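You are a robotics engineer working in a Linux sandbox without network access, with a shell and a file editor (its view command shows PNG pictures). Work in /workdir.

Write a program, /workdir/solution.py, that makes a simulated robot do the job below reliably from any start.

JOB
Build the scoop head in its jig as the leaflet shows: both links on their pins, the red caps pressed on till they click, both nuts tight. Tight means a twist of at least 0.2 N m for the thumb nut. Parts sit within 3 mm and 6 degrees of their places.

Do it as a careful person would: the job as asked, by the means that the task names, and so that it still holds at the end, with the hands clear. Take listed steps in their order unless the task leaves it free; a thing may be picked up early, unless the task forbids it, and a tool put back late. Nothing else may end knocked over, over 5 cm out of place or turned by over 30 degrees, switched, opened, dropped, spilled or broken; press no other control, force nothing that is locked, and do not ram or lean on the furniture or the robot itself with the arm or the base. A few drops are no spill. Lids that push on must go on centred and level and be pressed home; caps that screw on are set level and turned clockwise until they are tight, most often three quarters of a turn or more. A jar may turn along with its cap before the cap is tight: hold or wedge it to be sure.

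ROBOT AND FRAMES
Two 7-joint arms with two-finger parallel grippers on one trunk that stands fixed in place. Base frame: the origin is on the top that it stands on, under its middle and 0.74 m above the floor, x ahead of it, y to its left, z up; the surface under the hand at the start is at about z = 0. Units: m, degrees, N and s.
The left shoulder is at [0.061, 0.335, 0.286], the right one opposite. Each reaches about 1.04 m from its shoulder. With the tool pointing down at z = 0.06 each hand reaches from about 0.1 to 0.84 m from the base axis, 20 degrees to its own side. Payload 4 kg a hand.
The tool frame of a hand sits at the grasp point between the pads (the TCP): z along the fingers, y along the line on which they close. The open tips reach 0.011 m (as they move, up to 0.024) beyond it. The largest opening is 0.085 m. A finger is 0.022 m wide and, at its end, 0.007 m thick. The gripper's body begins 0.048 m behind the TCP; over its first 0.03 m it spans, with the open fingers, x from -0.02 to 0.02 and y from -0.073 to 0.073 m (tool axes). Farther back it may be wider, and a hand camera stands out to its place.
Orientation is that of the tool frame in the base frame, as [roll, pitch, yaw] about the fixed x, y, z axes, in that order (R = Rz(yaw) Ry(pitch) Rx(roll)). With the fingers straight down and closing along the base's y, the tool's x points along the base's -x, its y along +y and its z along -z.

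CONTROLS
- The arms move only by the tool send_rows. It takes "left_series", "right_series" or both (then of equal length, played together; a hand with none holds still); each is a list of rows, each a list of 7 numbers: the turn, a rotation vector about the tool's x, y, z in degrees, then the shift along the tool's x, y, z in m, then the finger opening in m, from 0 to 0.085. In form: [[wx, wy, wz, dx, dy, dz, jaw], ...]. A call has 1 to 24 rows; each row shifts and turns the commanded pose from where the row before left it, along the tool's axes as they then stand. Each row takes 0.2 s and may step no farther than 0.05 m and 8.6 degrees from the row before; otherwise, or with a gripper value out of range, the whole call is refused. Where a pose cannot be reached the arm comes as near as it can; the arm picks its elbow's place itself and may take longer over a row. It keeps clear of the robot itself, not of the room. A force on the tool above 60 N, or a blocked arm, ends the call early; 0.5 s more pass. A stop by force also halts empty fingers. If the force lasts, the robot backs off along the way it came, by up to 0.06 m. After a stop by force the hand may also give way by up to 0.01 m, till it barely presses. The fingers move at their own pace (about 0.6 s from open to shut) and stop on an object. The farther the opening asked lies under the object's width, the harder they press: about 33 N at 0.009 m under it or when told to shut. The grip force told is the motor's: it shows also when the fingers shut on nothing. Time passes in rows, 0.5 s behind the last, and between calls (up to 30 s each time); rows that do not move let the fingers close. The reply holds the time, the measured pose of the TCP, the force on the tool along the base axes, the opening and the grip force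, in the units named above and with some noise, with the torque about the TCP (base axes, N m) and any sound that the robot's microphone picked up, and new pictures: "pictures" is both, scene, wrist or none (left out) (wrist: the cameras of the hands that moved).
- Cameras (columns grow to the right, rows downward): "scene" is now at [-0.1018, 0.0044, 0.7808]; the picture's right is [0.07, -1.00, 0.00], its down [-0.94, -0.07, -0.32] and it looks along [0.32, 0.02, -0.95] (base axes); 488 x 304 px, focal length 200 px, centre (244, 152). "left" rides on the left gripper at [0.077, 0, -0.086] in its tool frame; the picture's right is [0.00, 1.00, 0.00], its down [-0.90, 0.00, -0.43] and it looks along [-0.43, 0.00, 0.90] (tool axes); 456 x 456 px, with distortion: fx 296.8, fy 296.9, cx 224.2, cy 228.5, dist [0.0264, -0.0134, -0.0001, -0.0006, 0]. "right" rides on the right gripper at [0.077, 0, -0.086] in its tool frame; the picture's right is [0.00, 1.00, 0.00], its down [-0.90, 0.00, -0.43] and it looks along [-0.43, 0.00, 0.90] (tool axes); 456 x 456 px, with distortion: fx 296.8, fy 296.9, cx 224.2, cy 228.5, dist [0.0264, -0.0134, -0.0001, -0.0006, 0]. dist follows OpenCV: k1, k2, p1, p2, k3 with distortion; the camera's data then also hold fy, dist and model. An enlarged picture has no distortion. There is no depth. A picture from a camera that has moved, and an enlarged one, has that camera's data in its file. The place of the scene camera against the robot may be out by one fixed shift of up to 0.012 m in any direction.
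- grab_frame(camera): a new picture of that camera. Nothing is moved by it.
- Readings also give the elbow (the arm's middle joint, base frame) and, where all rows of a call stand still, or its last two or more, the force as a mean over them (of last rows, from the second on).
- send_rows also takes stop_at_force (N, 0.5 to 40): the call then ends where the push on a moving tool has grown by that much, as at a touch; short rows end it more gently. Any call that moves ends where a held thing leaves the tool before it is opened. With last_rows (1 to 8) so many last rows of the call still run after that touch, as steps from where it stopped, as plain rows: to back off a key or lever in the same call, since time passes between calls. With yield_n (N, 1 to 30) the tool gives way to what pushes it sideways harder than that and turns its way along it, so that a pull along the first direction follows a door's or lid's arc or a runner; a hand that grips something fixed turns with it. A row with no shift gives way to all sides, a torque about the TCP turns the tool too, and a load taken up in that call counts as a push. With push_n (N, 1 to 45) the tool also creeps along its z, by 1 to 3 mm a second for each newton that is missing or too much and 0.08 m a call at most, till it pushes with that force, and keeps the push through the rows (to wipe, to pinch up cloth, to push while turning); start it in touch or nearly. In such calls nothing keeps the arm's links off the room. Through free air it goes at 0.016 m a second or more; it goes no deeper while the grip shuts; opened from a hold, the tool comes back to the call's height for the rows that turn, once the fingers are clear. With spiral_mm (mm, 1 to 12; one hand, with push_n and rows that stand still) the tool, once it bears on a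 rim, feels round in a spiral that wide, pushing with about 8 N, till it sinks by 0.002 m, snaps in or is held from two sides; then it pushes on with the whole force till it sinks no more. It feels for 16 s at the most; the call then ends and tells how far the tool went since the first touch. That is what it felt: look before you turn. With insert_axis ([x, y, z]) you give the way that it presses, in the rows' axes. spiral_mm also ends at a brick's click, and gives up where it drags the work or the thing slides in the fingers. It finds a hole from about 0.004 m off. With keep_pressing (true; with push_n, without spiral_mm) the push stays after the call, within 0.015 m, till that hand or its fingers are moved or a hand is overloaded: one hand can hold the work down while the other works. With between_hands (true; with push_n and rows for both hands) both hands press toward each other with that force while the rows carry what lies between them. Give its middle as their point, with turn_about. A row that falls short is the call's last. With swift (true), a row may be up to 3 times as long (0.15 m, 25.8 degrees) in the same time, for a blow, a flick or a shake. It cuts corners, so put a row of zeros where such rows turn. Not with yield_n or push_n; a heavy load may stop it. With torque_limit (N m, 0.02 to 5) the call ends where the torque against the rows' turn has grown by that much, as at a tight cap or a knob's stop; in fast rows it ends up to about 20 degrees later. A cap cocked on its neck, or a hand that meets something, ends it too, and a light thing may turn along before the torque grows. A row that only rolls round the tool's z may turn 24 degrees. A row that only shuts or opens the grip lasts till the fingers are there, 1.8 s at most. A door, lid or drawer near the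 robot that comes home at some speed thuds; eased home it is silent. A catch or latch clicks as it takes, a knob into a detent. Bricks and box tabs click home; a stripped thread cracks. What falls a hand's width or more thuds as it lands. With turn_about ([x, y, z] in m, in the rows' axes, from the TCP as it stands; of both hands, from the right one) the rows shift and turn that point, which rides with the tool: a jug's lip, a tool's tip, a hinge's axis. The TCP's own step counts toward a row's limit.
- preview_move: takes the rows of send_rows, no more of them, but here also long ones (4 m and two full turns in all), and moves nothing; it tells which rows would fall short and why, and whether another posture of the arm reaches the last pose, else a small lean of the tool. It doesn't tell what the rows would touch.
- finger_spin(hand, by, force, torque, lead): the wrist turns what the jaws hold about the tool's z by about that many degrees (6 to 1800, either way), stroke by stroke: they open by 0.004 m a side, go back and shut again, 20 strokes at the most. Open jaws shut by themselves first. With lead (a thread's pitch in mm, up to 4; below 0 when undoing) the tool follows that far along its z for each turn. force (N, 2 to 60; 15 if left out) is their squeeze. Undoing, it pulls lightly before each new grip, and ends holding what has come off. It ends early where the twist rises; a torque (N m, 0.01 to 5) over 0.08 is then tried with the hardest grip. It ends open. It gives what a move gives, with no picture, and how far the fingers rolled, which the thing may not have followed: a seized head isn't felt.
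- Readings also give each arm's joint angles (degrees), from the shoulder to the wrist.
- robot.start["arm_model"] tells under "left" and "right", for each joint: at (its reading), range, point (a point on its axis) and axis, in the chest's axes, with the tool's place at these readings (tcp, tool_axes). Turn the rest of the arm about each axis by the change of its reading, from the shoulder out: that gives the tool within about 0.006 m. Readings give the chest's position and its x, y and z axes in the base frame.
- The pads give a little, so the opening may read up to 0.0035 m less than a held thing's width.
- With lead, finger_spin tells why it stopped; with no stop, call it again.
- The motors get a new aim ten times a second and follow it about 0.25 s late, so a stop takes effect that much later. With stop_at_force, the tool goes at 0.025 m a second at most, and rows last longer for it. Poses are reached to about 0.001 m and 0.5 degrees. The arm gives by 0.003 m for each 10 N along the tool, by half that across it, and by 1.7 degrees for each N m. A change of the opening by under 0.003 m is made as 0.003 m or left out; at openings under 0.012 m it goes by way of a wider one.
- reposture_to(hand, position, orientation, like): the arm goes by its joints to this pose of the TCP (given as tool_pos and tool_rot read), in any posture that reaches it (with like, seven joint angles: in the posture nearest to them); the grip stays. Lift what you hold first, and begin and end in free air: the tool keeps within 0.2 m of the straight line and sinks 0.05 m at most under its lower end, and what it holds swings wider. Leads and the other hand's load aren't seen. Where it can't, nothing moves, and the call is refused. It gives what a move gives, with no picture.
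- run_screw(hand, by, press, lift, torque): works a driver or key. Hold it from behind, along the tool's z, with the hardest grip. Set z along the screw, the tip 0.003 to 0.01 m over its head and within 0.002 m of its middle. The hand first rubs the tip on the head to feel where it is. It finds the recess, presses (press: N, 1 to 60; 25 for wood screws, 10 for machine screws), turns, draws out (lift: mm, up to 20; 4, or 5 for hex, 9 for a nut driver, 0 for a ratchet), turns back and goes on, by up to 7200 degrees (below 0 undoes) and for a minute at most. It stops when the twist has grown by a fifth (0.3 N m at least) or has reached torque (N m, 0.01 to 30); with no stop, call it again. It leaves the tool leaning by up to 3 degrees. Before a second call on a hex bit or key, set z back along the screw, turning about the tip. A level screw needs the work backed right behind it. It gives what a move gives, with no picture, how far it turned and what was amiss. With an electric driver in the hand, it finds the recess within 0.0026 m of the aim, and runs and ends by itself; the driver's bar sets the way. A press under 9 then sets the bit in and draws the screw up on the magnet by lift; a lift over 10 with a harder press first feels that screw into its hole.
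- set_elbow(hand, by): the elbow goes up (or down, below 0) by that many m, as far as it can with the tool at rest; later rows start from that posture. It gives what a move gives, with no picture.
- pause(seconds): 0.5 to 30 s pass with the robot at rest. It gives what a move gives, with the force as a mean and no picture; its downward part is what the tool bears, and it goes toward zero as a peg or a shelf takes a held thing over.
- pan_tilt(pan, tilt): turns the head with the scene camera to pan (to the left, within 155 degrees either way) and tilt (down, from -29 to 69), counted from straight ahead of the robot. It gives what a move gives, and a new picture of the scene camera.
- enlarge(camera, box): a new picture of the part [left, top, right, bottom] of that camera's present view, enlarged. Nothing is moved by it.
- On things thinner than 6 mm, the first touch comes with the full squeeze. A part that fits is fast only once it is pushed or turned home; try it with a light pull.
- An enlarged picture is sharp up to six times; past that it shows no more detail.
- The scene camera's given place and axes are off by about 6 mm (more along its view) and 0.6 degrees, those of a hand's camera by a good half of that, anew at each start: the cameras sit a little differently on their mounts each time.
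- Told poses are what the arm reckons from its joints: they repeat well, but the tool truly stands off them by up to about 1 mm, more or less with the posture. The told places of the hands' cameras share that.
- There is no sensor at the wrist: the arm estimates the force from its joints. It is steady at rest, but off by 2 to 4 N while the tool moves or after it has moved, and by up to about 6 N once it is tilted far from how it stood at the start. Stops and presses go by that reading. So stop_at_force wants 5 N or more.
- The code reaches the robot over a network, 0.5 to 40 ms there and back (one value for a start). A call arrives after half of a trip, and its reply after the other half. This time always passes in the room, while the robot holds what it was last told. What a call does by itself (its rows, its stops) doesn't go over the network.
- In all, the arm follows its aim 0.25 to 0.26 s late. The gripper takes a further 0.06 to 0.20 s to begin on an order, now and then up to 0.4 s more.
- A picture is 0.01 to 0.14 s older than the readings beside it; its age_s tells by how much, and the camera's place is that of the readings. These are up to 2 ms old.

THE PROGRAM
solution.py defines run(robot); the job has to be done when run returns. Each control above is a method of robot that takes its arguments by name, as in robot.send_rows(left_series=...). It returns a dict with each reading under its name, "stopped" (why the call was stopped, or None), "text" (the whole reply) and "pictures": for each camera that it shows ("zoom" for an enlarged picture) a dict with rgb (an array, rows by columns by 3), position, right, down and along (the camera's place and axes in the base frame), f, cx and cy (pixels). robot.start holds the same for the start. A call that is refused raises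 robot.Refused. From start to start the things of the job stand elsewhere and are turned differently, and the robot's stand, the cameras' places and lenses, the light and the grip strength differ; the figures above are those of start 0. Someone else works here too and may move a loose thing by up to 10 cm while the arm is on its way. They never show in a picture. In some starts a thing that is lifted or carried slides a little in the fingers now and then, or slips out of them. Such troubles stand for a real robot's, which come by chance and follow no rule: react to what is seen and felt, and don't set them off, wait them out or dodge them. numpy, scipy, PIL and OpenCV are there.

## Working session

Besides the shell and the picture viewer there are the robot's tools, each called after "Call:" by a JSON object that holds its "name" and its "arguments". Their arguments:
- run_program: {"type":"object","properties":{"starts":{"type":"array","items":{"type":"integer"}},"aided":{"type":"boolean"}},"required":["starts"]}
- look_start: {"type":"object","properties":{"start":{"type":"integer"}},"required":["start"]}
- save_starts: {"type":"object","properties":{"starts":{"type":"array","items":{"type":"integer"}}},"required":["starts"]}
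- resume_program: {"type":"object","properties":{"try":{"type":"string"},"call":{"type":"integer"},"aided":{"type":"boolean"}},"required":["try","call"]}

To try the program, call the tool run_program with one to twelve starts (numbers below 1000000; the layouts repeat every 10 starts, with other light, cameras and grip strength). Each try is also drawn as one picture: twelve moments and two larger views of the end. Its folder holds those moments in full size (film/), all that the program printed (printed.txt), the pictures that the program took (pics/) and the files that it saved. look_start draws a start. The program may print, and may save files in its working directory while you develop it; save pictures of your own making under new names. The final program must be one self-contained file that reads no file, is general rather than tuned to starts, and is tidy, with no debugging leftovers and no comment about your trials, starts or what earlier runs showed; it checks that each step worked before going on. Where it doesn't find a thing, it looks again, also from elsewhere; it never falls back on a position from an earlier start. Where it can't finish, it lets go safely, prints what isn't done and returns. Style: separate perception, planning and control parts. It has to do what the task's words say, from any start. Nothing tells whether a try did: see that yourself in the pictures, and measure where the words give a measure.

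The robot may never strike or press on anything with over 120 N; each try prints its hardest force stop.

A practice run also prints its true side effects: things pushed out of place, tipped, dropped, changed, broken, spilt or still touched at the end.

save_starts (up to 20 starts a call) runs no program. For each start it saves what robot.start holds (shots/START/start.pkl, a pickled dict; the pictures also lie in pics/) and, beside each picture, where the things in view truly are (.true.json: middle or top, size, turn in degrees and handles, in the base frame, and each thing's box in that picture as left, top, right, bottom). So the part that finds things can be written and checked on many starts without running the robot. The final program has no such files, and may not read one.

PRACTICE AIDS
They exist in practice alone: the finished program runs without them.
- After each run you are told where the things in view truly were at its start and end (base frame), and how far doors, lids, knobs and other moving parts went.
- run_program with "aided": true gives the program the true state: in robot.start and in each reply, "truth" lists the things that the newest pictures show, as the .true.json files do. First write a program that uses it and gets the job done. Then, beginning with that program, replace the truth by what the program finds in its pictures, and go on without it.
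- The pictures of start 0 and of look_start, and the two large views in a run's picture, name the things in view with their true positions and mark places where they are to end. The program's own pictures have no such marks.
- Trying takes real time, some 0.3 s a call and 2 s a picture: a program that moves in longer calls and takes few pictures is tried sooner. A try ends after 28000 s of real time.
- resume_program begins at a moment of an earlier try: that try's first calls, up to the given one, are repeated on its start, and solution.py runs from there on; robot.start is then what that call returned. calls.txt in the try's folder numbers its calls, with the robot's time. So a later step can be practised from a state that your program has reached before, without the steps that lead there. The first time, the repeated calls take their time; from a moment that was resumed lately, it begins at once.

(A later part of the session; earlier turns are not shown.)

```bash
cd /workdir; cat src/20_models.py
```

```text
# =============================================================================
# Models of the things and of the robot
# =============================================================================

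(BLUE, WOOD, NEUTRAL, PALE, DARK, RED, ORANGE, YELLOW, GREEN, NOT_BLUE, NOT_GREEN,
 BLOCKED) = (1 << bit for bit in range(12))


@dataclass(frozen=True)
class Grip:
    """Where a part is held; the fingers close along the part's y axis."""
    places: tuple       # along the part's x axis, the best first
    top: float          # height of the part where it is held
    depth: float        # how far the fingertips reach down from there
    width: float


class Shape:
    """A rigid thing: its solid pieces, the edges it shows and its colours.

    Its frame lies on its underside with z up. `symmetry` is the least turn
    about z that leaves it the same, or 0 for a round thing.
    """

    def __init__(self, name, paint, grain, anchor, symmetry=360, grip=None):
        self.name, self.paint, self.grain = name, paint, grain
        self.anchor, self.symmetry, self.grip = np.array(anchor, float), symmetry, grip
        self.solids = Solids()
        self.corners = np.empty((0, 3))
        self.marks, self.mark_paints = np.empty((0, 3)), np.empty(0, int)
        self.edges = np.empty((0, 7))    # point, direction, weight
        self.rods = []

    def __repr__(self):
        return self.name

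    def block(self, outline, bottom, top):
        self.solids += Solids.prism(outline, bottom, top)
        self.corners = np.r_[self.corners, at_height(outline, bottom), at_height(outline, top)]

    def mark(self, points, paint=None):
        """Points at which a picture should show a colour."""
        self.marks = np.r_[self.marks, points]
        self.mark_paints = np.r_[self.mark_paints, np.full(len(points), paint or self.paint)]

    def patch(self, x0, x1, y0, y1, z, columns, rows, paint=None):
        grid = itertools.product(np.linspace(x0, x1, columns), np.linspace(y0, y1, rows), [z])
        self.mark(np.array(list(grid)), paint)

    def line(self, start, end, weight=1.0):
        self.edges = np.r_[self.edges, edge_samples(start, end, self.grain / 2, weight)]

    def rim(self, outline, z, weight=1.0, closed=True):
        points = at_height(outline, z)
        for start, end in list(zip(points, np.roll(points, -1, 0)))[:None if closed else -1]:
            self.line(start, end, weight)

    def arc(self, x, y, radius, z, weight=1.0, first=0, last=360):
        count = max(10, int(radius * math.radians(last - first) / self.grain * 2))
        angles = np.radians(first + (np.arange(count) + 0.5) / count * (last - first))
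        c, s, one = np.cos(angles), np.sin(angles), np.ones(count)
        samples = np.c_[x + radius * c, y + radius * s, z * one, -s, c, 0 * one, weight * one]
        self.edges = np.r_[self.edges, samples]

    def rod(self, x, y, radius, bottom, top, weight=1.0, bevel=0.0):
        """An upright cylinder, whose outline depends on the eye."""
        self.block(circle(x, y, radius), bottom, top)
        self.rods.append((x, y, radius, bottom, top - bevel, weight))

    def edges_from(self, eye):
        found = [self.edges]
        for x, y, radius, bottom, top, weight in self.rods:
            distance = math.hypot(eye[0] - x, eye[1] - y)
            if distance > 1.5 * radius:
                for side in (1, -1):
                    angle = math.atan2(eye[1] - y, eye[0] - x) + side * math.acos(radius / distance)
                    foot = x + radius * math.cos(angle), y + radius * math.sin(angle)
                    found.append(edge_samples((*foot, bottom), (*foot, top), self.grain / 2, weight))
        return np.concatenate(found)

    @cached_property
    def centre(self):
        return (self.corners.min(0) + self.corners.max(0)) / 2

    @cached_property
    def radius(self):
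        return float(np.linalg.norm(self.corners - self.centre, axis=1).max())

    @cached_property
    def height(self):
        return float(self.corners[:, 2].max())

    @cached_property
    def balls(self):
        """Small balls that stand in for the thing while it is carried."""
        points = np.r_[self.marks, self.corners[::2]]
        return np.c_[points, np.zeros(len(points))]


def edge_samples(start, end, spacing, weight):
    start, end = np.asarray(start, float), np.asarray(end, float)
    length = np.linalg.norm(end - start)
    count = max(2, round(length / spacing))
    points = start + np.outer((np.arange(count) + 1) / (count + 1), end - start)
    return np.c_[points, np.tile(np.r_[(end - start) / length, weight], (count, 1))]


PIVOT_Y, PIVOT_TOP = 14.0, 78.0
STUD_XS, STUD_TOP = (-75.0, -125.0), 97.0
PLATE_TOP, BLOCK_TOP, LINK_LEVEL, CAP_LEVEL, COVER_LEVEL, NUT_LEVEL = 21.3, 52.0, 61.0, 69.0, 71.0, 79.0
JAW_PIN, JAW_PIN_TOP = (21.0, 22.0), 57.5
SLIDER_PIN_Y, SLIDER_PIN_TOP, SLIDER_X = 12.0, 17.6, -45.0
LINK_SPAN = 70.25


def make_jig():
    """The origin lies between the pivots; x runs from the studs to the pad."""
    shape = Shape("jig", WOOD, 10, (-30, 0, 15.6))
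    board = rectangle(-164.5, 104.4, -65.6, 65.6)
    shape.block(board, 0, 15.6)
    shape.rim(board, 15.6, 0.7)
    shape.rim(rectangle(-125.3, -45, -58.3, -42), 15.7, 3)
    boxes = [(13.8, 95, -45.9, 45.9, 15.6, PLATE_TOP), (-152, 12.9, -26, 26, 15.6, PLATE_TOP),
             (-143.5, -32.6, -19.9, 19.9, PLATE_TOP, BLOCK_TOP),
             (-31, -13.3, 26, 46, 15.6, 24), (-31, -13.3, -46, -26, 15.6, 24)]
    for *sides, bottom, top in boxes:
        shape.block(rectangle(*sides), bottom, top)
        shape.rim(rectangle(*sides), top)
    for side in (1, -1):
        shape.rod(0, side * PIVOT_Y, 3, PLATE_TOP, PIVOT_TOP, bevel=2)
        shape.rod(42, side * 52.5, 5, 15.6, 37.8, 0.5, bevel=2)
        shape.patch(-145, 85, side * 62, side * 62, 15.6, 12, 1)
    for x in STUD_XS:
        shape.rod(x, 0, 2.95, BLOCK_TOP, STUD_TOP, bevel=2)
    shape.patch(-160, 101, -45, 45, 15.6, 2, 6)
    shape.patch(22, 88, -38, 38, PLATE_TOP, 5, 5, NEUTRAL)
    shape.patch(-135, 0, -12, 12, BLOCK_TOP, 6, 2, NEUTRAL)
    return shape


def make_jaw(side):
    """The jaw for the pivot on that side; the origin is the middle of its hub."""
    top = 39.6
    shape = Shape("left jaw" if side > 0 else "right jaw", DARK | NEUTRAL, 6, (57.2, side * 1.4, top),
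                  grip=Grip((-3.0, -5.0), top, 13.0, 18.0))
    mirror = np.array([1, side])
    body = mirror * np.array([(91.5, -13.4), (88.7, 3.7), (78.8, 18.6), (62, 28.6), (42.2, 31.6),
                              (24.1, 30.6), (12, 25.5), (12, -13.4)])
    shape.block(body, 0, top)
    shape.rim(body[:7], top, closed=False)
    shape.rim(body[:7], 0, 0.3, closed=False)
    shape.rim(mirror * rectangle(39.9, 74.5, -9.37, 12.15), top + 0.05, 3)
    shape.block(rectangle(6, 12, -6, 6), 0, top)
    shape.rod(0, 0, 9, 0, top)
    shape.arc(0, 0, 9, top, 1.5, 50, 310)
    shape.arc(0, 0, 3.2, top, 0.7)
    shape.rod(JAW_PIN[0], side * JAW_PIN[1], 3, top, JAW_PIN_TOP, 0.7, bevel=2)
    shape.patch(42.5, 72, side * -7, side * 9.5, top, 6, 4, YELLOW)
    inside = body * 0.9 + 0.1 * body.mean(0)
    inside = np.r_[inside, (inside + np.roll(inside, 1, 0)) / 2, circle(0, 0, 6.5, 8)]
    shape.mark(at_height(inside, top))
    shape.mark(at_height(inside[::2], 4), shape.paint | YELLOW)
    return shape


def make_bush():
    shape = Shape("bush", YELLOW, 2, (0, 0, 11), 0, Grip((0.0,), 19.0, 14.0, 12.0))
    shape.rod(0, 0, 6, 0, 19)
    shape.arc(0, 0, 6, 19)
    shape.arc(0, 0, 3.2, 19)
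    shape.arc(0, 0, 6, 0, 0.3)
    shape.mark(at_height(circle(0, 0, 4.7, 12), 19))
    for z in (3, 10):
        shape.mark(at_height(circle(0, 0, 4.5, 8), z), YELLOW | DARK)
    return shape


def make_slider():
    """The origin lies between the two pins."""
    top = 9.0
    shape = Shape("slider", PALE, 4, (-48, 0, top), grip=Grip((-50.0, -35.0, -70.0), top, 7.0, 26.2))
    outline = [(9, -19.1), (9, 19.1), (-9, 19.1), (-9, 13.1), (-111, 13.1), (-111, -13.1),
               (-9, -13.1), (-9, -19.1)]
    shape.rim(outline, top)
    shape.rim(outline, 0, 0.3)
    shape.block(rectangle(-9, 9, -19.1, 19.1), 0, top)
    for x0, x1 in ((-12.75, -9), (-62.8, -36.8), (-111, -86.9)):
        shape.block(rectangle(x0, x1, -6.3, 6.3), 0, top)
    for x0, x1 in ((-36.8, -12.75), (-86.9, -62.8)):
        shape.rim(rectangle(x0, x1, -6.3, 6.3), top)
        shape.patch(x0 + 7, x1 - 7, 0, 0, top / 2, 3, 1, BLUE | DARK | WOOD | GREEN)
    for side in (1, -1):
        shape.block(rectangle(-111, -9, side * 6.3, side * 13.1), 0, top)
        shape.rod(0, side * SLIDER_PIN_Y, 3, top, SLIDER_PIN_TOP, 0.5, bevel=1.5)
    shape.patch(-108, -12, -10, 10, top, 12, 2)
    shape.patch(-6, 6, -17, 17, top, 3, 2)
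    shape.patch(-6, 6, -16, 16, top, 2, 2)
    shape.patch(-105, 5, 0, 0, top, 3, 1)
    return shape


def make_link():
    top, half = 8.0, LINK_SPAN / 2
    shape = Shape("link", ORANGE, 3, (0, 0, top), 180, Grip((-11.0, 11.0), top, 6.4, 11.4))
    shape.block(rectangle(4 - half, half - 4, -5.7, 5.7), 0, top)
    for side in (1, -1):
        shape.line((5 - half, side * 5.7, top), (half - 5, side * 5.7, top))
        shape.line((5 - half, side * 5.7, 0), (half - 5, side * 5.7, 0), 0.3)
        shape.block(circle(side * half, 0, 6.8), 0, top)
        shape.arc(side * half, 0, 6.8, top, 1.5, -20 - 90 * side, 200 - 90 * side)
        shape.arc(side * half, 0, 3.3, top, 1.5)
        shape.mark(at_height(circle(side * half, 0, 5, 6), top))
    shape.patch(7 - half, half - 7, -3.8, 3.8, top, 10, 2)
    return shape


def make_cap():
    shape = Shape("cap", RED, 2, (0, 0, 8), 0, Grip((0.0,), 14.5, 11.5, 14.0))
    shape.rod(0, 0, 7, 0, 14.5, bevel=2.5)
    shape.arc(0, 0, 7, 12)
    shape.arc(0, 0, 7, 0, 0.5)
    for z in (2, 7, 12):
        shape.mark(at_height(circle(0, 0, 5, 8), z))
    return shape


def make_cover():
    """The origin lies between the two holes for the pivots."""
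    top = 8.0
    shape = Shape("cover", GREEN, 6, (-66, 0, top), grip=Grip((-66.0, -85.0, -100.0), top, 6.4, 45.8))
    outline = rectangle(-140, 7.9, -22.9, 22.9)
    shape.block(outline, 0, top)
    shape.rim(outline, top)
    shape.rim(outline, 0, 0.3)
    for x, y in [(0, PIVOT_Y), (0, -PIVOT_Y)] + [(x, 0) for x in STUD_XS]:
        shape.arc(x, y, 3.6, top, 2)
        shape.mark([(x, y, top)] * 2, NOT_GREEN | DARK)
    shape.patch(-137, 5, -20, 20, top, 12, 2)
    shape.patch(-137, 5, -7, 7, top, 5, 2)
    return shape


def make_nut():
    shape = Shape("nut", DARK, 3, (0, 0, 13), 0, Grip((0.0,), 18.0, 12.0, 26.5))
    shape.block(circle(0, 0, 7), 0, 7)
    shape.rod(0, 0, 13.1, 7, 18, 0.7, bevel=1)
    shape.arc(0, 0, 13.0, 17.5)
    shape.arc(0, 0, 3.25, 18, 1.5)
    shape.mark(at_height(circle(0, 0, 7, 8), 17))
    for z in (9, 17):
        shape.mark(at_height(circle(0, 0, 11, 12), z))
    return shape


def make_board():
    """The small wooden board that a link lies on."""
    shape = Shape("board", WOOD, 10, (0, 0, 8), 180)
    outline = rectangle(-65, 65, -85, 85)
    shape.block(outline, 0, 8)
    shape.rim(outline, 8)
    shape.patch(-60, 60, -80, 80, 8, 7, 9, WOOD | ORANGE)
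    return shape


def make_leaflet():
    """A sheet that leans back along its y axis, with its stand under it."""
    shape = Shape("leaflet", NOT_BLUE, 20, (0, 0, 132))
    profile = [(-96.5, 0), (100, 0), (48, 267), (38, 267)]
    shape.solids = Solids.prism(profile, -210, 210).moved(turn(2, 90) @ turn(0, 90))
    shape.corners = np.array([(x, y, z) for x in (-210, 210) for y, z in profile], float)
    sheet = np.array([(-210, -96.5, 2), (210, -96.5, 2), (210, 38, 265), (-210, 38, 265)])
    for start, end in zip(sheet, np.roll(sheet, -1, 0)):
        shape.line(start, end)
    for up in (0.03, 0.12, 0.25, 0.4, 0.6):
        y, z = 134.5 * up - 96.5, 265 * up
        shape.patch(-200, 200, y, y, z, 9, 1)
        shape.patch(-222, 222, y, y, z, 2, 1, BLUE)
    shape.patch(-200, 200, -108, -108, 0, 12, 1, BLUE)
    return shape


JIG, BOARD, LEAFLET = make_jig(), make_board(), make_leaflet()
JAWS = {1: make_jaw(1), -1: make_jaw(-1)}
BUSH, SLIDER, LINK, CAP, COVER, NUT = make_bush(), make_slider(), make_link(), make_cap(), make_cover(), make_nut()
PARTS_LIST = {JAWS[1]: 1, JAWS[-1]: 1, BUSH: 2, SLIDER: 1, LINK: 2, CAP: 2, COVER: 1, NUT: 2}


@dataclass(eq=False)
class Thing:
    shape: Shape
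    pose: np.ndarray

    @property
    def solids(self):
        return self.shape.solids.moved(self.pose)

    @property
    def centre(self):
        return carry(self.pose, self.shape.centre)


def solids_of(things):
    return sum((thing.solids for thing in things), Solids())


# The camera mast and its foot, in the base frame.
MAST = np.r_[beads((-5, 0, 106), (-165, 0, 740), 21), beads((0, 0, 10), (0, 0, 60), 49),
             beads((-90, 14, 106), (57, 14, 106), 18), beads((-90, -14, 106), (57, -14, 106), 18),
             [(-79, 0, 104, 38)]]
HEAD = np.array([(-140.0, 0, 780, 80)])

UPPER_ARM, FOREARM, WRIST_TO_TCP = 420.8, 314.3, 309.4
PAD_HALF_WIDTH, WIDEST_OPENING = 11.0, 85.0


def tip_reach(opening):
    """How far the fingertips stand beyond the TCP; they swing on short links."""
    return math.sqrt(57.5 ** 2 - (opening / 2 - 5.5) ** 2) - 33.1


def finger_balls(opening):
    half, tip = opening / 2, tip_reach(opening)
    pad = [(x, half + 3.6, tip - z, 3.6) for x in (-7.4, -2.5, 2.5, 7.4) for z in (3.6, 8.5, 13.5)]
    pad += [(x, half + 5, tip - z, 5) for x in (-6, 0, 6) for z in (19, 25, 31)]
    pad += [(x, half + y, tip, 0) for x in (-PAD_HALF_WIDTH, 0, PAD_HALF_WIDTH) for y in (0, 7)]
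    knuckle = 55 + opening / 12, -63 - opening / 3.5
    links = [beads((x, *a), (x, *b), 9) for x in (-7, 7) for a, b in
             (((half + 9, tip - 38), (half + 24, tip - 51)), ((half + 24, tip - 51), knuckle))]
    links += [beads((x, half + 7, tip - 45), (x, 13, -77), 9) for x in (-11, 11)]
    finger = np.concatenate([pad] + links)
    return np.r_[finger, finger * (1, -1, 1, 1)]


# The palm, the camera with its bracket and the wrist, in the tool frame.
PALM = np.r_[beads((0, -22, -70), (0, 22, -70), 22), beads((0, 0, -100), (0, 0, -WRIST_TO_TCP), 45),
             beads((50, 0, -135), (85, 0, -108), 26)]
```

```bash
cd /workdir; cat src/30_perception.py
```

```text
# =============================================================================
# Perception
# =============================================================================

TABLE_TINT = np.array([0.71, 0.87, 1.0], np.float32)


def table_colour(rgb):
    """The colour of the blue table top, which serves as the camera's white balance."""
    pixels = rgb[::4, ::4].reshape(-1, 3).astype(np.float32) + 1
    pixels = pixels[pixels[:, 2] > 0.6 * np.median(pixels[:, 2])]
    blueness = np.log(pixels[:, 2] / pixels[:, 0])
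    return np.median(pixels[abs(blueness - np.percentile(blueness, 93)) < 0.1], axis=0)


def colour_flags(rgb, table):
    """For each pixel, the colours that it may be, as bits."""
    image = cv2.GaussianBlur(rgb.astype(np.float32), (0, 0), 0.7) * (TABLE_TINT / table)
    r, g, b = cv2.split(image + np.float32(0.01))
    most, least = np.maximum(np.maximum(r, g), b), np.minimum(np.minimum(r, g), b)
    bluish = (b > 1.19 * r) & (b < 1.85 * r) & (b > 1.03 * g) & (g > 1.05 * r)

    def spread(values):
        small = cv2.resize(values.astype(np.float32), (32, 32), interpolation=cv2.INTER_AREA)
        return cv2.resize(cv2.GaussianBlur(small, (0, 0), 2), rgb.shape[1::-1])

    sample = bluish & (b > 0.4)
    level = most * (spread(sample) + 0.02) / (spread(sample * b) + 0.02)
    warmth, hue = (r - b) / r, (g - b) / np.maximum(r - b, 1e-3)
    neutral = most - least < 0.17 * most + 0.01
    blue, green = bluish & (level > 0.42), (g > 1.2 * np.maximum(r, b)) & (level > 0.15)
    lit = level > 0.13
    tests = {
        BLUE: blue, NOT_BLUE: ~blue, GREEN: green, NOT_GREEN: ~green,
        NEUTRAL: neutral, PALE: neutral & (level > 0.75),
        DARK: (level < 0.42) & (most - least < 0.13) | neutral & (level < 0.66),
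        RED: lit & (g < 0.6 * r) & (warmth > 0.4) & (hue < 0.17),
        ORANGE: lit & (warmth > 0.5) & (hue >= 0.17) & (hue < 0.47),
        YELLOW: lit & (hue < 1.2) & (warmth > 0.36) & (hue > np.maximum(0.5, 0.86 - 0.45 * warmth)),
        WOOD: (level > 0.3) & (warmth > 0.22) & (warmth < 0.68) & (hue > 0.4) & (hue < 0.72),
    }
    flags = np.zeros(rgb.shape[:2], np.uint16)
    for flag, test in tests.items():
        flags |= test * np.uint16(flag)
    return flags


class View:
    """A picture without distortion, the camera's pose and the robot's parts in front of it."""

    def __init__(self, rgb, pose, focal, centre, table, robot_balls):
        self.rgb, self.pose, self.focal, self.centre = rgb, pose, focal, np.asarray(centre, float)
        self.table, self.robot_balls = table, robot_balls
        self.size = np.array(rgb.shape[1::-1])

    @property
    def eye(self):
        return self.pose[:3, 3]

    def project(self, points):
        seen = (points - self.eye) @ self.pose[:3, :3]
        return self.centre + self.focal * seen[..., :2] / np.maximum(seen[..., 2:], 1.0)

    def ground(self, pixels, z=0.0):
        """Where the rays through these pixels meet the level z."""
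        rays = at_height((np.atleast_2d(pixels) - self.centre) / self.focal, 1) @ self.pose[:3, :3].T
        return self.eye + rays * (z - self.eye[2]) / np.minimum(rays[:, 2:], -1e-3)

    def scale(self, point):
        """Pixels for each millimetre at that point."""
        return self.focal / max(1.0, (point - self.eye) @ self.pose[:3, 2])

    def contains(self, pixels, border=0):
        return ((pixels >= border) & (pixels <= self.size - 1 - border)).all(-1)

    @cached_property
    def flags(self):
        flags = colour_flags(self.rgb, self.table)
        ring = circle(0, 0, 1, 10)
        for *middle, radius in self.robot_balls:
            ray = middle - self.eye
            distance = np.linalg.norm(ray)
            if ray @ self.pose[:3, 2] > max(1.2 * radius, 0.3 * distance):
                across = np.linalg.svd(ray[None])[2][1:]
                self._block(flags, middle + ring @ across * radius / math.sqrt(1 - (radius / distance) ** 2))
        return flags

    def _block(self, flags, points):
        pixels = np.clip(self.project(points), -2e4, 2e4)
        cv2.fillConvexPoly(flags, cv2.convexHull(np.round(pixels).astype(np.int32)), BLOCKED)

    def blank_out(self, thing, margin):
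        """Leaves a known thing out of the search for others."""
        outward = np.sign(thing.shape.corners - thing.shape.centre)
        points = carry(thing.pose, thing.shape.corners + margin * outward)
        points = points[(points - self.eye) @ self.pose[:3, 2] > 5]
        if len(points) > 2:
            self._block(self.flags, points)

    def flags_at(self, points):
        pixels = self.project(points)
        u, v = np.moveaxis(np.clip(np.round(pixels), 0, self.size - 1).astype(int), -1, 0)
        return np.where(self.contains(pixels), self.flags[v, u], BLOCKED)

    def blobs(self, paint, z):
        """The middle, at height z, and the area of each patch of a colour."""
        mask = (self.flags & paint > 0).astype(np.uint8)
        _, _, stats, middles = cv2.connectedComponentsWithStats(mask)
        big = np.flatnonzero(stats[1:, cv2.CC_STAT_AREA] >= 10) + 1
        return [(point, area / self.scale(point) ** 2) for point, area
                in zip(self.ground(middles[big], z), stats[big, cv2.CC_STAT_AREA])]


# ---- finding things by their colours ----------------------------------------

def colour_scores(view, shape, poses):
    """How well the shape's colours agree with the picture at each pose, from 0 to 1."""
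    points = shape.marks @ poses[:, :3, :3].transpose(0, 2, 1) + poses[:, None, :3, 3]
    flags = view.flags_at(points)
    return np.where(flags == BLOCKED, 0.5, flags & shape.mark_paints > 0).mean(1)


def search_colours(view, shape, anchor, span, rest=np.eye(4)):
    """The pose, resting like `rest` with the anchor near that point, whose colours agree best."""
    offset = carry(rest, shape.anchor)[:2]
    upright = lean_of(rest) < 1
    period = shape.symmetry if upright else 360
    step, turn_step = shape.grain, min(20.0, math.degrees(1.5 * shape.grain / shape.radius))

    def best_of(middle, reach, step, yaws):
        ticks = np.arange(-round(reach / step), round(reach / step) + 1) * step
        places = middle + np.array(list(itertools.product(ticks, ticks)))
        found = []
        for yaw in yaws:
            poses = np.tile(turn(2, yaw) @ shift(*-offset) @ rest, (len(places), 1, 1))
            poses[:, :2, 3] += places
            scores = colour_scores(view, shape, poses)
            place = places[scores >= scores.max() - 1e-9].mean(0)
            found.append((scores.max(), yaw, place))
        return max(found, key=lambda item: item[0])

    _, yaw, place = best_of(anchor[:2], span, step, np.arange(0, period or 1, turn_step))
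    guesses = [yaw, yaw + 180] if period == 360 else [yaw]
    nudges = np.array([0, -1, 1, -2, 2, -3, 3] if period else [0]) * turn_step / 3
    _, yaw, place = max((best_of(place, step * 4 / 3, step / 3, guess + nudges) for guess in guesses),
                        key=lambda item: item[0])
    return flat(*place, 0, yaw) @ shift(*-offset) @ rest


def colour_match(view, thing):
    """The share of a thing that is in view, and how surely that share shows it."""
    shape = thing.shape
    flags = view.flags_at(carry(thing.pose, shape.marks))
    seen = flags != BLOCKED
    if not seen.any():
        return 0.0, 0.0
    inside = (flags & shape.mark_paints > 0)[seen].mean()
    hull = cv2.convexHull(carry(thing.pose, shape.corners)[:, :2].astype(np.float32))[:, 0]
    outward = hull - hull.mean(0)
    outward *= (3 + shape.grain) / np.hypot(*outward.T)[:, None]
    around = at_height(hull + outward, thing.centre[2])
    around = np.r_[around, (around + np.roll(around, 1, 0)) / 2]
    flags = view.flags_at(around[~thing.solids.grown(2).hide(view.eye, around)])
    spill = (flags & CLUES[shape][0] > 0).mean() if len(flags) else 0.0
    return float(seen.mean()), float(inside - max(0.0, spill - 0.25))


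# ---- measuring things by their edges ----------------------------------------

@dataclass
class Fit:
    pose: np.ndarray
    information: np.ndarray     # what the pictures alone tell of a step in the thing's frame
    support: float              # the share of the expected edges that were found


def firmness(*spreads):
    """The information matrix of a pose known to within these shifts and turns."""
    return np.diag(1.0 / np.square(spreads))


def seek_edges(view, pixels, normals, reach):
    """For each pixel the offset along its normal of the likeliest edge, and its contrast."""
    step = max(0.5, reach / 10)
    ticks = np.arange(-round(reach / step) - 2, round(reach / step) + 3) * step
    low = np.clip(pixels.min(0) - 2 * reach - 6, 0, view.size - 2).astype(int)
    high = np.clip(pixels.max(0) + 2 * reach + 6, 0, view.size).astype(int)
    image = np.sqrt(view.rgb[low[1]:high[1], low[0]:high[0]].astype(np.float32) + 8) * 16
    image = cv2.GaussianBlur(image, (0, 0), max(0.7, 0.9 * step))
    tangents = normals[:, ::-1] * (-1, 1)
    profiles = 0
    for aside in (-3 * step, 0, 3 * step):
        spots = ((pixels - low + aside * tangents)[:, None] + ticks[:, None] * normals[:, None]).astype(np.float32)
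        profiles += cv2.remap(image, spots, None, cv2.INTER_CUBIC, borderMode=cv2.BORDER_REPLICATE) / 3
    slopes = np.linalg.norm(profiles[:, 2:] - profiles[:, :-2], axis=2)
    before, here, after = slopes[:, :-2], slopes[:, 1:-1], slopes[:, 2:]
    merit = ((here >= before) & (here > after)) * here * np.exp(-0.5 * (ticks[2:-2] / (0.6 * reach)) ** 2)
    best = np.arange(len(pixels)), merit.argmax(1)
    bend = np.minimum(before[best] - 2 * here[best] + after[best], -1e-6)
    offsets = ticks[2:-2][best[1]] + step * np.clip(0.5 * (before[best] - after[best]) / bend, -1, 1)
    return offsets, here[best] * (merit[best] > 0)


def match_edges(view, shape, pose, reach, others):
    """Pairs the shape's visible edge samples with edges of the picture."""
    eye = carry(inv(pose), view.eye)
    edges = shape.edges_from(eye)
    edges = edges[~shape.solids.grown(-0.15).hide(eye, edges[:, :3])]
    points = carry(pose, edges[:, :3])
    pixels = view.project(points)
    scale = view.scale(carry(pose, shape.centre))
    along = (view.project(points + 0.1 * edges[:, 3:6] @ pose[:3, :3].T) - pixels) / 0.1
    length = np.hypot(*along.T)
    keep = view.contains(pixels, 4) & (length > 0.2 * scale)
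    keep[keep] = ~(others.hide(view.eye, points[keep]) | balls_hide(view.robot_balls, view.eye, points[keep]))
    if keep.sum() < 6:
        return None
    normals = along[keep][:, ::-1] * (-1, 1) / length[keep, None]
    window = max(1.5, reach * scale)
    offsets, contrast = seek_edges(view, pixels[keep], normals, window)
    weights = edges[keep, 6] * np.minimum(length[keep] / scale, 1)
    trust = np.clip((contrast - 2) / 8, 0, 1)
    return dict(view=view, points=edges[keep, :3], normals=normals, weights=weights, trust=trust, scale=scale,
                targets=pixels[keep] + offsets[:, None] * normals, window=window)


def edge_errors(match, pose):
    """The pixel errors of matched edges, and how they change with a step in the thing's frame."""
    view, normals = match["view"], match["normals"]
    relative = inv(view.pose) @ pose
    seen = carry(relative, match["points"])
    flat_seen = seen[:, :2] / seen[:, 2:]
    errors = ((view.centre + view.focal * flat_seen - match["targets"]) * normals).sum(1)
    pull = (np.c_[normals, -(normals * flat_seen).sum(1)] * view.focal / seen[:, 2:]) @ relative[:3, :3]
    return errors, np.c_[pull, np.radians(np.cross(match["points"], pull))]


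def fit_edges(views, shape, guess, prior, reach, others=Solids()):
    """Refines a pose on the edges in some pictures. The guess may be off by `reach`."""
    pose, information, support = guess, np.zeros((6, 6)), 0.0
    others = others.grown(0.3)
    for window in (reach, reach / 2, max(reach / 4, 0.6), 0.6):
        matches = [match for view in views if (match := match_edges(view, shape, pose, window, others))]
        if not matches:
            return Fit(guess, np.zeros((6, 6)), 0.0)
        for _ in range(4):
            information, gradient, found, expected = np.zeros((6, 6)), np.zeros(6), 0.0, 0.0
            for match in matches:
                errors, slopes = edge_errors(match, pose)
                noise = math.hypot(0.4, 0.12 * match["scale"])
                agreement = match["trust"] / (1 + (errors / max(noise, match["window"] / 4)) ** 2)
                weights = match["weights"] * agreement / noise ** 2 * min(1.0, 30 / match["weights"].sum())
                information += slopes.T @ (slopes * weights[:, None])
                gradient += slopes.T @ (errors * weights)
                found += match["weights"] @ ((abs(errors) < 2 * noise) & (match["trust"] > 0.15))
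                expected += match["weights"].sum()
            pose = pose @ from_step(-np.linalg.solve(information + prior,
                                                     gradient + prior @ to_step(inv(guess) @ pose)))
            support = found / expected
    return Fit(pose, information, support)


# ---- the table and what stands on it ----------------------------------------

@dataclass
class Table:
    pose: np.ndarray
    half: np.ndarray

    def inset(self, points):
        """How far inside the edge of the top the points are."""
        return (self.half - abs(carry(inv(self.pose), points)[..., :2])).min(-1)

    def grid(self, spacing):
        xs, ys = (np.arange(spacing / 2 - half, half, spacing) for half in self.half)
        return carry(self.pose, at_height(np.array(list(itertools.product(xs, ys))), 0))


def find_table(view):
    mask = cv2.morphologyEx((view.flags & BLUE > 0).astype(np.uint8), cv2.MORPH_OPEN, np.ones((9, 9)))
    outlines = cv2.findContours(mask, cv2.RETR_EXTERNAL, cv2.CHAIN_APPROX_SIMPLE)[0]
    largest = max(map(cv2.contourArea, outlines))
    pixels = np.concatenate([line[:, 0] for line in outlines if cv2.contourArea(line) > 0.04 * largest])
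    hull = cv2.approxPolyDP(cv2.convexHull(pixels), 4, True)[:, 0]
    corners = view.ground(hull)[:, :2]
    sides = np.roll(corners, -1, 0) - corners
    weights = (sides ** 2).sum(1) * view.contains((hull + np.roll(hull, -1, 0)) / 2, 10)
    angles = np.degrees(np.arctan2(sides[:, 1], sides[:, 0]))
    offsets = wrap(4 * (angles - angles[:, None])) / 4
    votes = weights * (abs(offsets) < 3)
    best = votes.sum(1).argmax()
    axes = turn(2, angles[best] + np.average(offsets[best], weights=votes[best]))
    low, high = (pick(corners @ axes[:2, :2], axis=0) for pick in (np.min, np.max))
    return Table(axes @ shift(*(low + high) / 2), (high - low) / 2)


def find_leaflet(view, table):
    places = table.grid(20)
    places = places[table.inset(places) > 70]
    best_score, best = 0.0, None
    for yaw in range(0, 360, 4):
        poses = np.tile(turn(2, yaw), (len(places), 1, 1))
        poses[:, :3, 3] = places
        feet = places[:, None] + carry(poses[0], LEAFLET.corners * (1, 1, 0)) - places[0]
        facing = (view.eye - places) @ poses[0, :3, 1] < 0
        poses = poses[(table.inset(feet).min(1) > -40) & facing]
        if len(poses):
            scores = colour_scores(view, LEAFLET, poses)
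            if scores.max() > best_score:
                best_score, best = scores.max(), poses[scores.argmax()]
    if best_score < 0.7:
        return None
    return Thing(LEAFLET, fit_edges([view], LEAFLET, best, firmness(20, 20, 5, 1, 1, 4), 20).pose)


# The colour that gives each kind of thing away, and the range of its patch's area.
CLUES = {JIG: (WOOD, 1500, 30000), BOARD: (WOOD, 4000, 30000), COVER: (GREEN, 1200, 12000),
         JAWS[1]: (YELLOW, 200, 1100), JAWS[-1]: (YELLOW, 200, 1100), SLIDER: (PALE, 700, 7000),
         LINK: (ORANGE, 120, 2200), CAP: (RED, 50, 500), BUSH: (YELLOW, 25, 400), NUT: (DARK, 250, 1500)}


def settle(view, shape, pose):
    """Fits a thing that lies about there. The cover is tried both ways round."""
    guesses = [pose]
    if shape is COVER:
        guesses.append(pose @ shift(*shape.centre) @ turn(2, 180) @ shift(*-shape.centre))
    prior = firmness(5, 5, 1.5, 0.5, 0.5, 3 if shape.symmetry else 0.1)
    return max((fit_edges([view], shape, guess, prior, shape.grain) for guess in guesses),
               key=lambda fit: fit.support)


def find_things(view, shapes, table, known=()):
    """The things of these kinds that a picture shows, with how sure each is."""
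    found = []
    for shape in shapes:
        paint, least, most = CLUES[shape]
        for point, area in view.blobs(paint, shape.anchor[2]):
            if not least < area < most or table.inset(point) < -20:
                continue
            level = 15.0 if shape is LINK else 0.0
            if any(thing.shape in (BOARD, COVER) and thing.shape is not shape
                   and thing.solids.distance([(*point[:2], 4)])[0] < 0 for thing in [*known, *dict(found)]):
                level = max(level, 8.0)
            point = view.ground(view.project(point), shape.anchor[2] + level)[0]
            pose = search_colours(view, shape, point, 0.4 * shape.radius, shift(z=level))
            if min(np.subtract(colour_match(view, Thing(shape, pose)), (0.3, 0.6))) < 0:
                continue
            fit = settle(view, shape, pose)
            share, sureness = colour_match(view, Thing(shape, fit.pose))
            if share > 0.3 and sureness > 0.7 and fit.support > (0.56 if shape in (NUT, SLIDER) else 0.35):
                found.append((Thing(shape, fit.pose), sureness + fit.support + 0.2 * share))
    kept = []
    for thing, sureness in sorted(found, key=lambda item: -item[1] - item[0].shape.radius / 400):
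        if not any(overlap(thing, other) for other, _ in kept):
            kept.append((thing, sureness))
    return kept


def overlap(a, b):
    """Whether two findings claim the same place. Small parts may lie on flat ones."""
    small, large = sorted((a, b), key=lambda thing: thing.shape.radius)
    if large.shape in (BOARD, COVER) and small.shape is not large.shape:
        return False
    return large.solids.distance([small.centre])[0] < 3


class Scene:
    """What is known of the table: the loose things on it and the parts already in the jig."""

    def __init__(self, view):
        self.table = find_table(view)
        self.leaflet = find_leaflet(view, self.table)
        self.jig = None
        self.loose = []
        self.fitted = {}        # by step, with poses in the jig's frame
        self.unseen = self.table.grid(20)

    def assembly(self, jig_pose=None):
        jig_pose = self.jig.pose if jig_pose is None else jig_pose
        return [Thing(JIG, jig_pose)] + [Thing(part.shape, jig_pose @ part.pose) for part in self.fitted.values()]

    def of_kind(self, shape):
        return [thing for thing in self.loose if thing.shape is shape]

    def missing(self):
        fitted = [part.shape for part in self.fitted.values()]
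        return [shape for shape, count in PARTS_LIST.items()
                if len(self.of_kind(shape)) + fitted.count(shape) < count]

    def forget_what_was_seen(self):
        self.unseen = self.table.grid(20)

    def update(self, view, jig_pose=None):
        """Replaces what was known of the part of the table that the picture shows."""
        if self.leaflet:
            view.blank_out(self.leaflet, 10)
        if self.jig is None:
            jigs = find_things(view, [JIG], self.table)
            self.jig = jigs[0][0] if jigs else None
        assembly = self.assembly(jig_pose) if self.jig else []
        for thing in assembly:
            view.blank_out(thing, 3)
        found = [thing for thing, _ in find_things(view, [BOARD, COVER, *(
            shape for shape in PARTS_LIST if shape is not COVER)], self.table, self.loose)]
        cover = solids_of(thing for thing in found if thing.shape.height > 20)

        def still_believed(old):
            if any(new.shape is old.shape and math.dist(new.centre, old.centre) < 25 + old.shape.radius / 2
                   for new in found):
                return False
            points = carry(old.pose, old.shape.marks)
            return ((view.flags_at(points) == BLOCKED) | cover.grown(-1).hide(view.eye, points)).mean() > 0.1

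        self.loose = [thing for thing in self.loose if still_believed(thing)] + found
        for shape, count in {**PARTS_LIST, BOARD: 2}.items():
            for stale in self.of_kind(shape)[:-count]:
                self.loose.remove(stale)
        spots = self.unseen[:, None] + at_height(rectangle(-15, 15, -15, 15), 10)
        self.unseen = self.unseen[(view.flags_at(spots) == BLOCKED).any(1) | cover.hide(view.eye, self.unseen)]


def calibrate(mount, jig_pose, sightings):
    """Finds how the camera sits on the hand, and where the jig is, from fits of the jig and the pads.

    Each sighting is the tool's pose, the fit, and the pose of the thing in the
    tool frame if that is known.
    """
    def errors(x):
        steps = [x[:6] / (3, 3, 3, 0.4, 0.4, 0.4), to_step(jig_pose @ from_step(x[6:]))[2:5] * (1, 0, 0)]
        for tool, seen, whiten, in_tool in terms:
            expected = jig_pose @ from_step(x[6:]) if in_tool is None else tool @ in_tool
            steps.append(whiten @ to_step(inv(expected) @ tool @ mount @ from_step(x[:6]) @ seen))
        return np.concatenate(steps)

    wobble = np.linalg.inv(firmness(0.2, 0.2, 0.2, 0.05, 0.05, 0.05))
    terms = [(tool, seen, np.linalg.cholesky(np.linalg.inv(np.linalg.inv(information) + wobble)).T, in_tool)
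             for tool, seen, information, in_tool in sightings]
    x = least_squares(errors, np.zeros(12), loss="soft_l1", f_scale=2.0).x
    return mount @ from_step(x[:6]), jig_pose @ from_step(x[6:])
```

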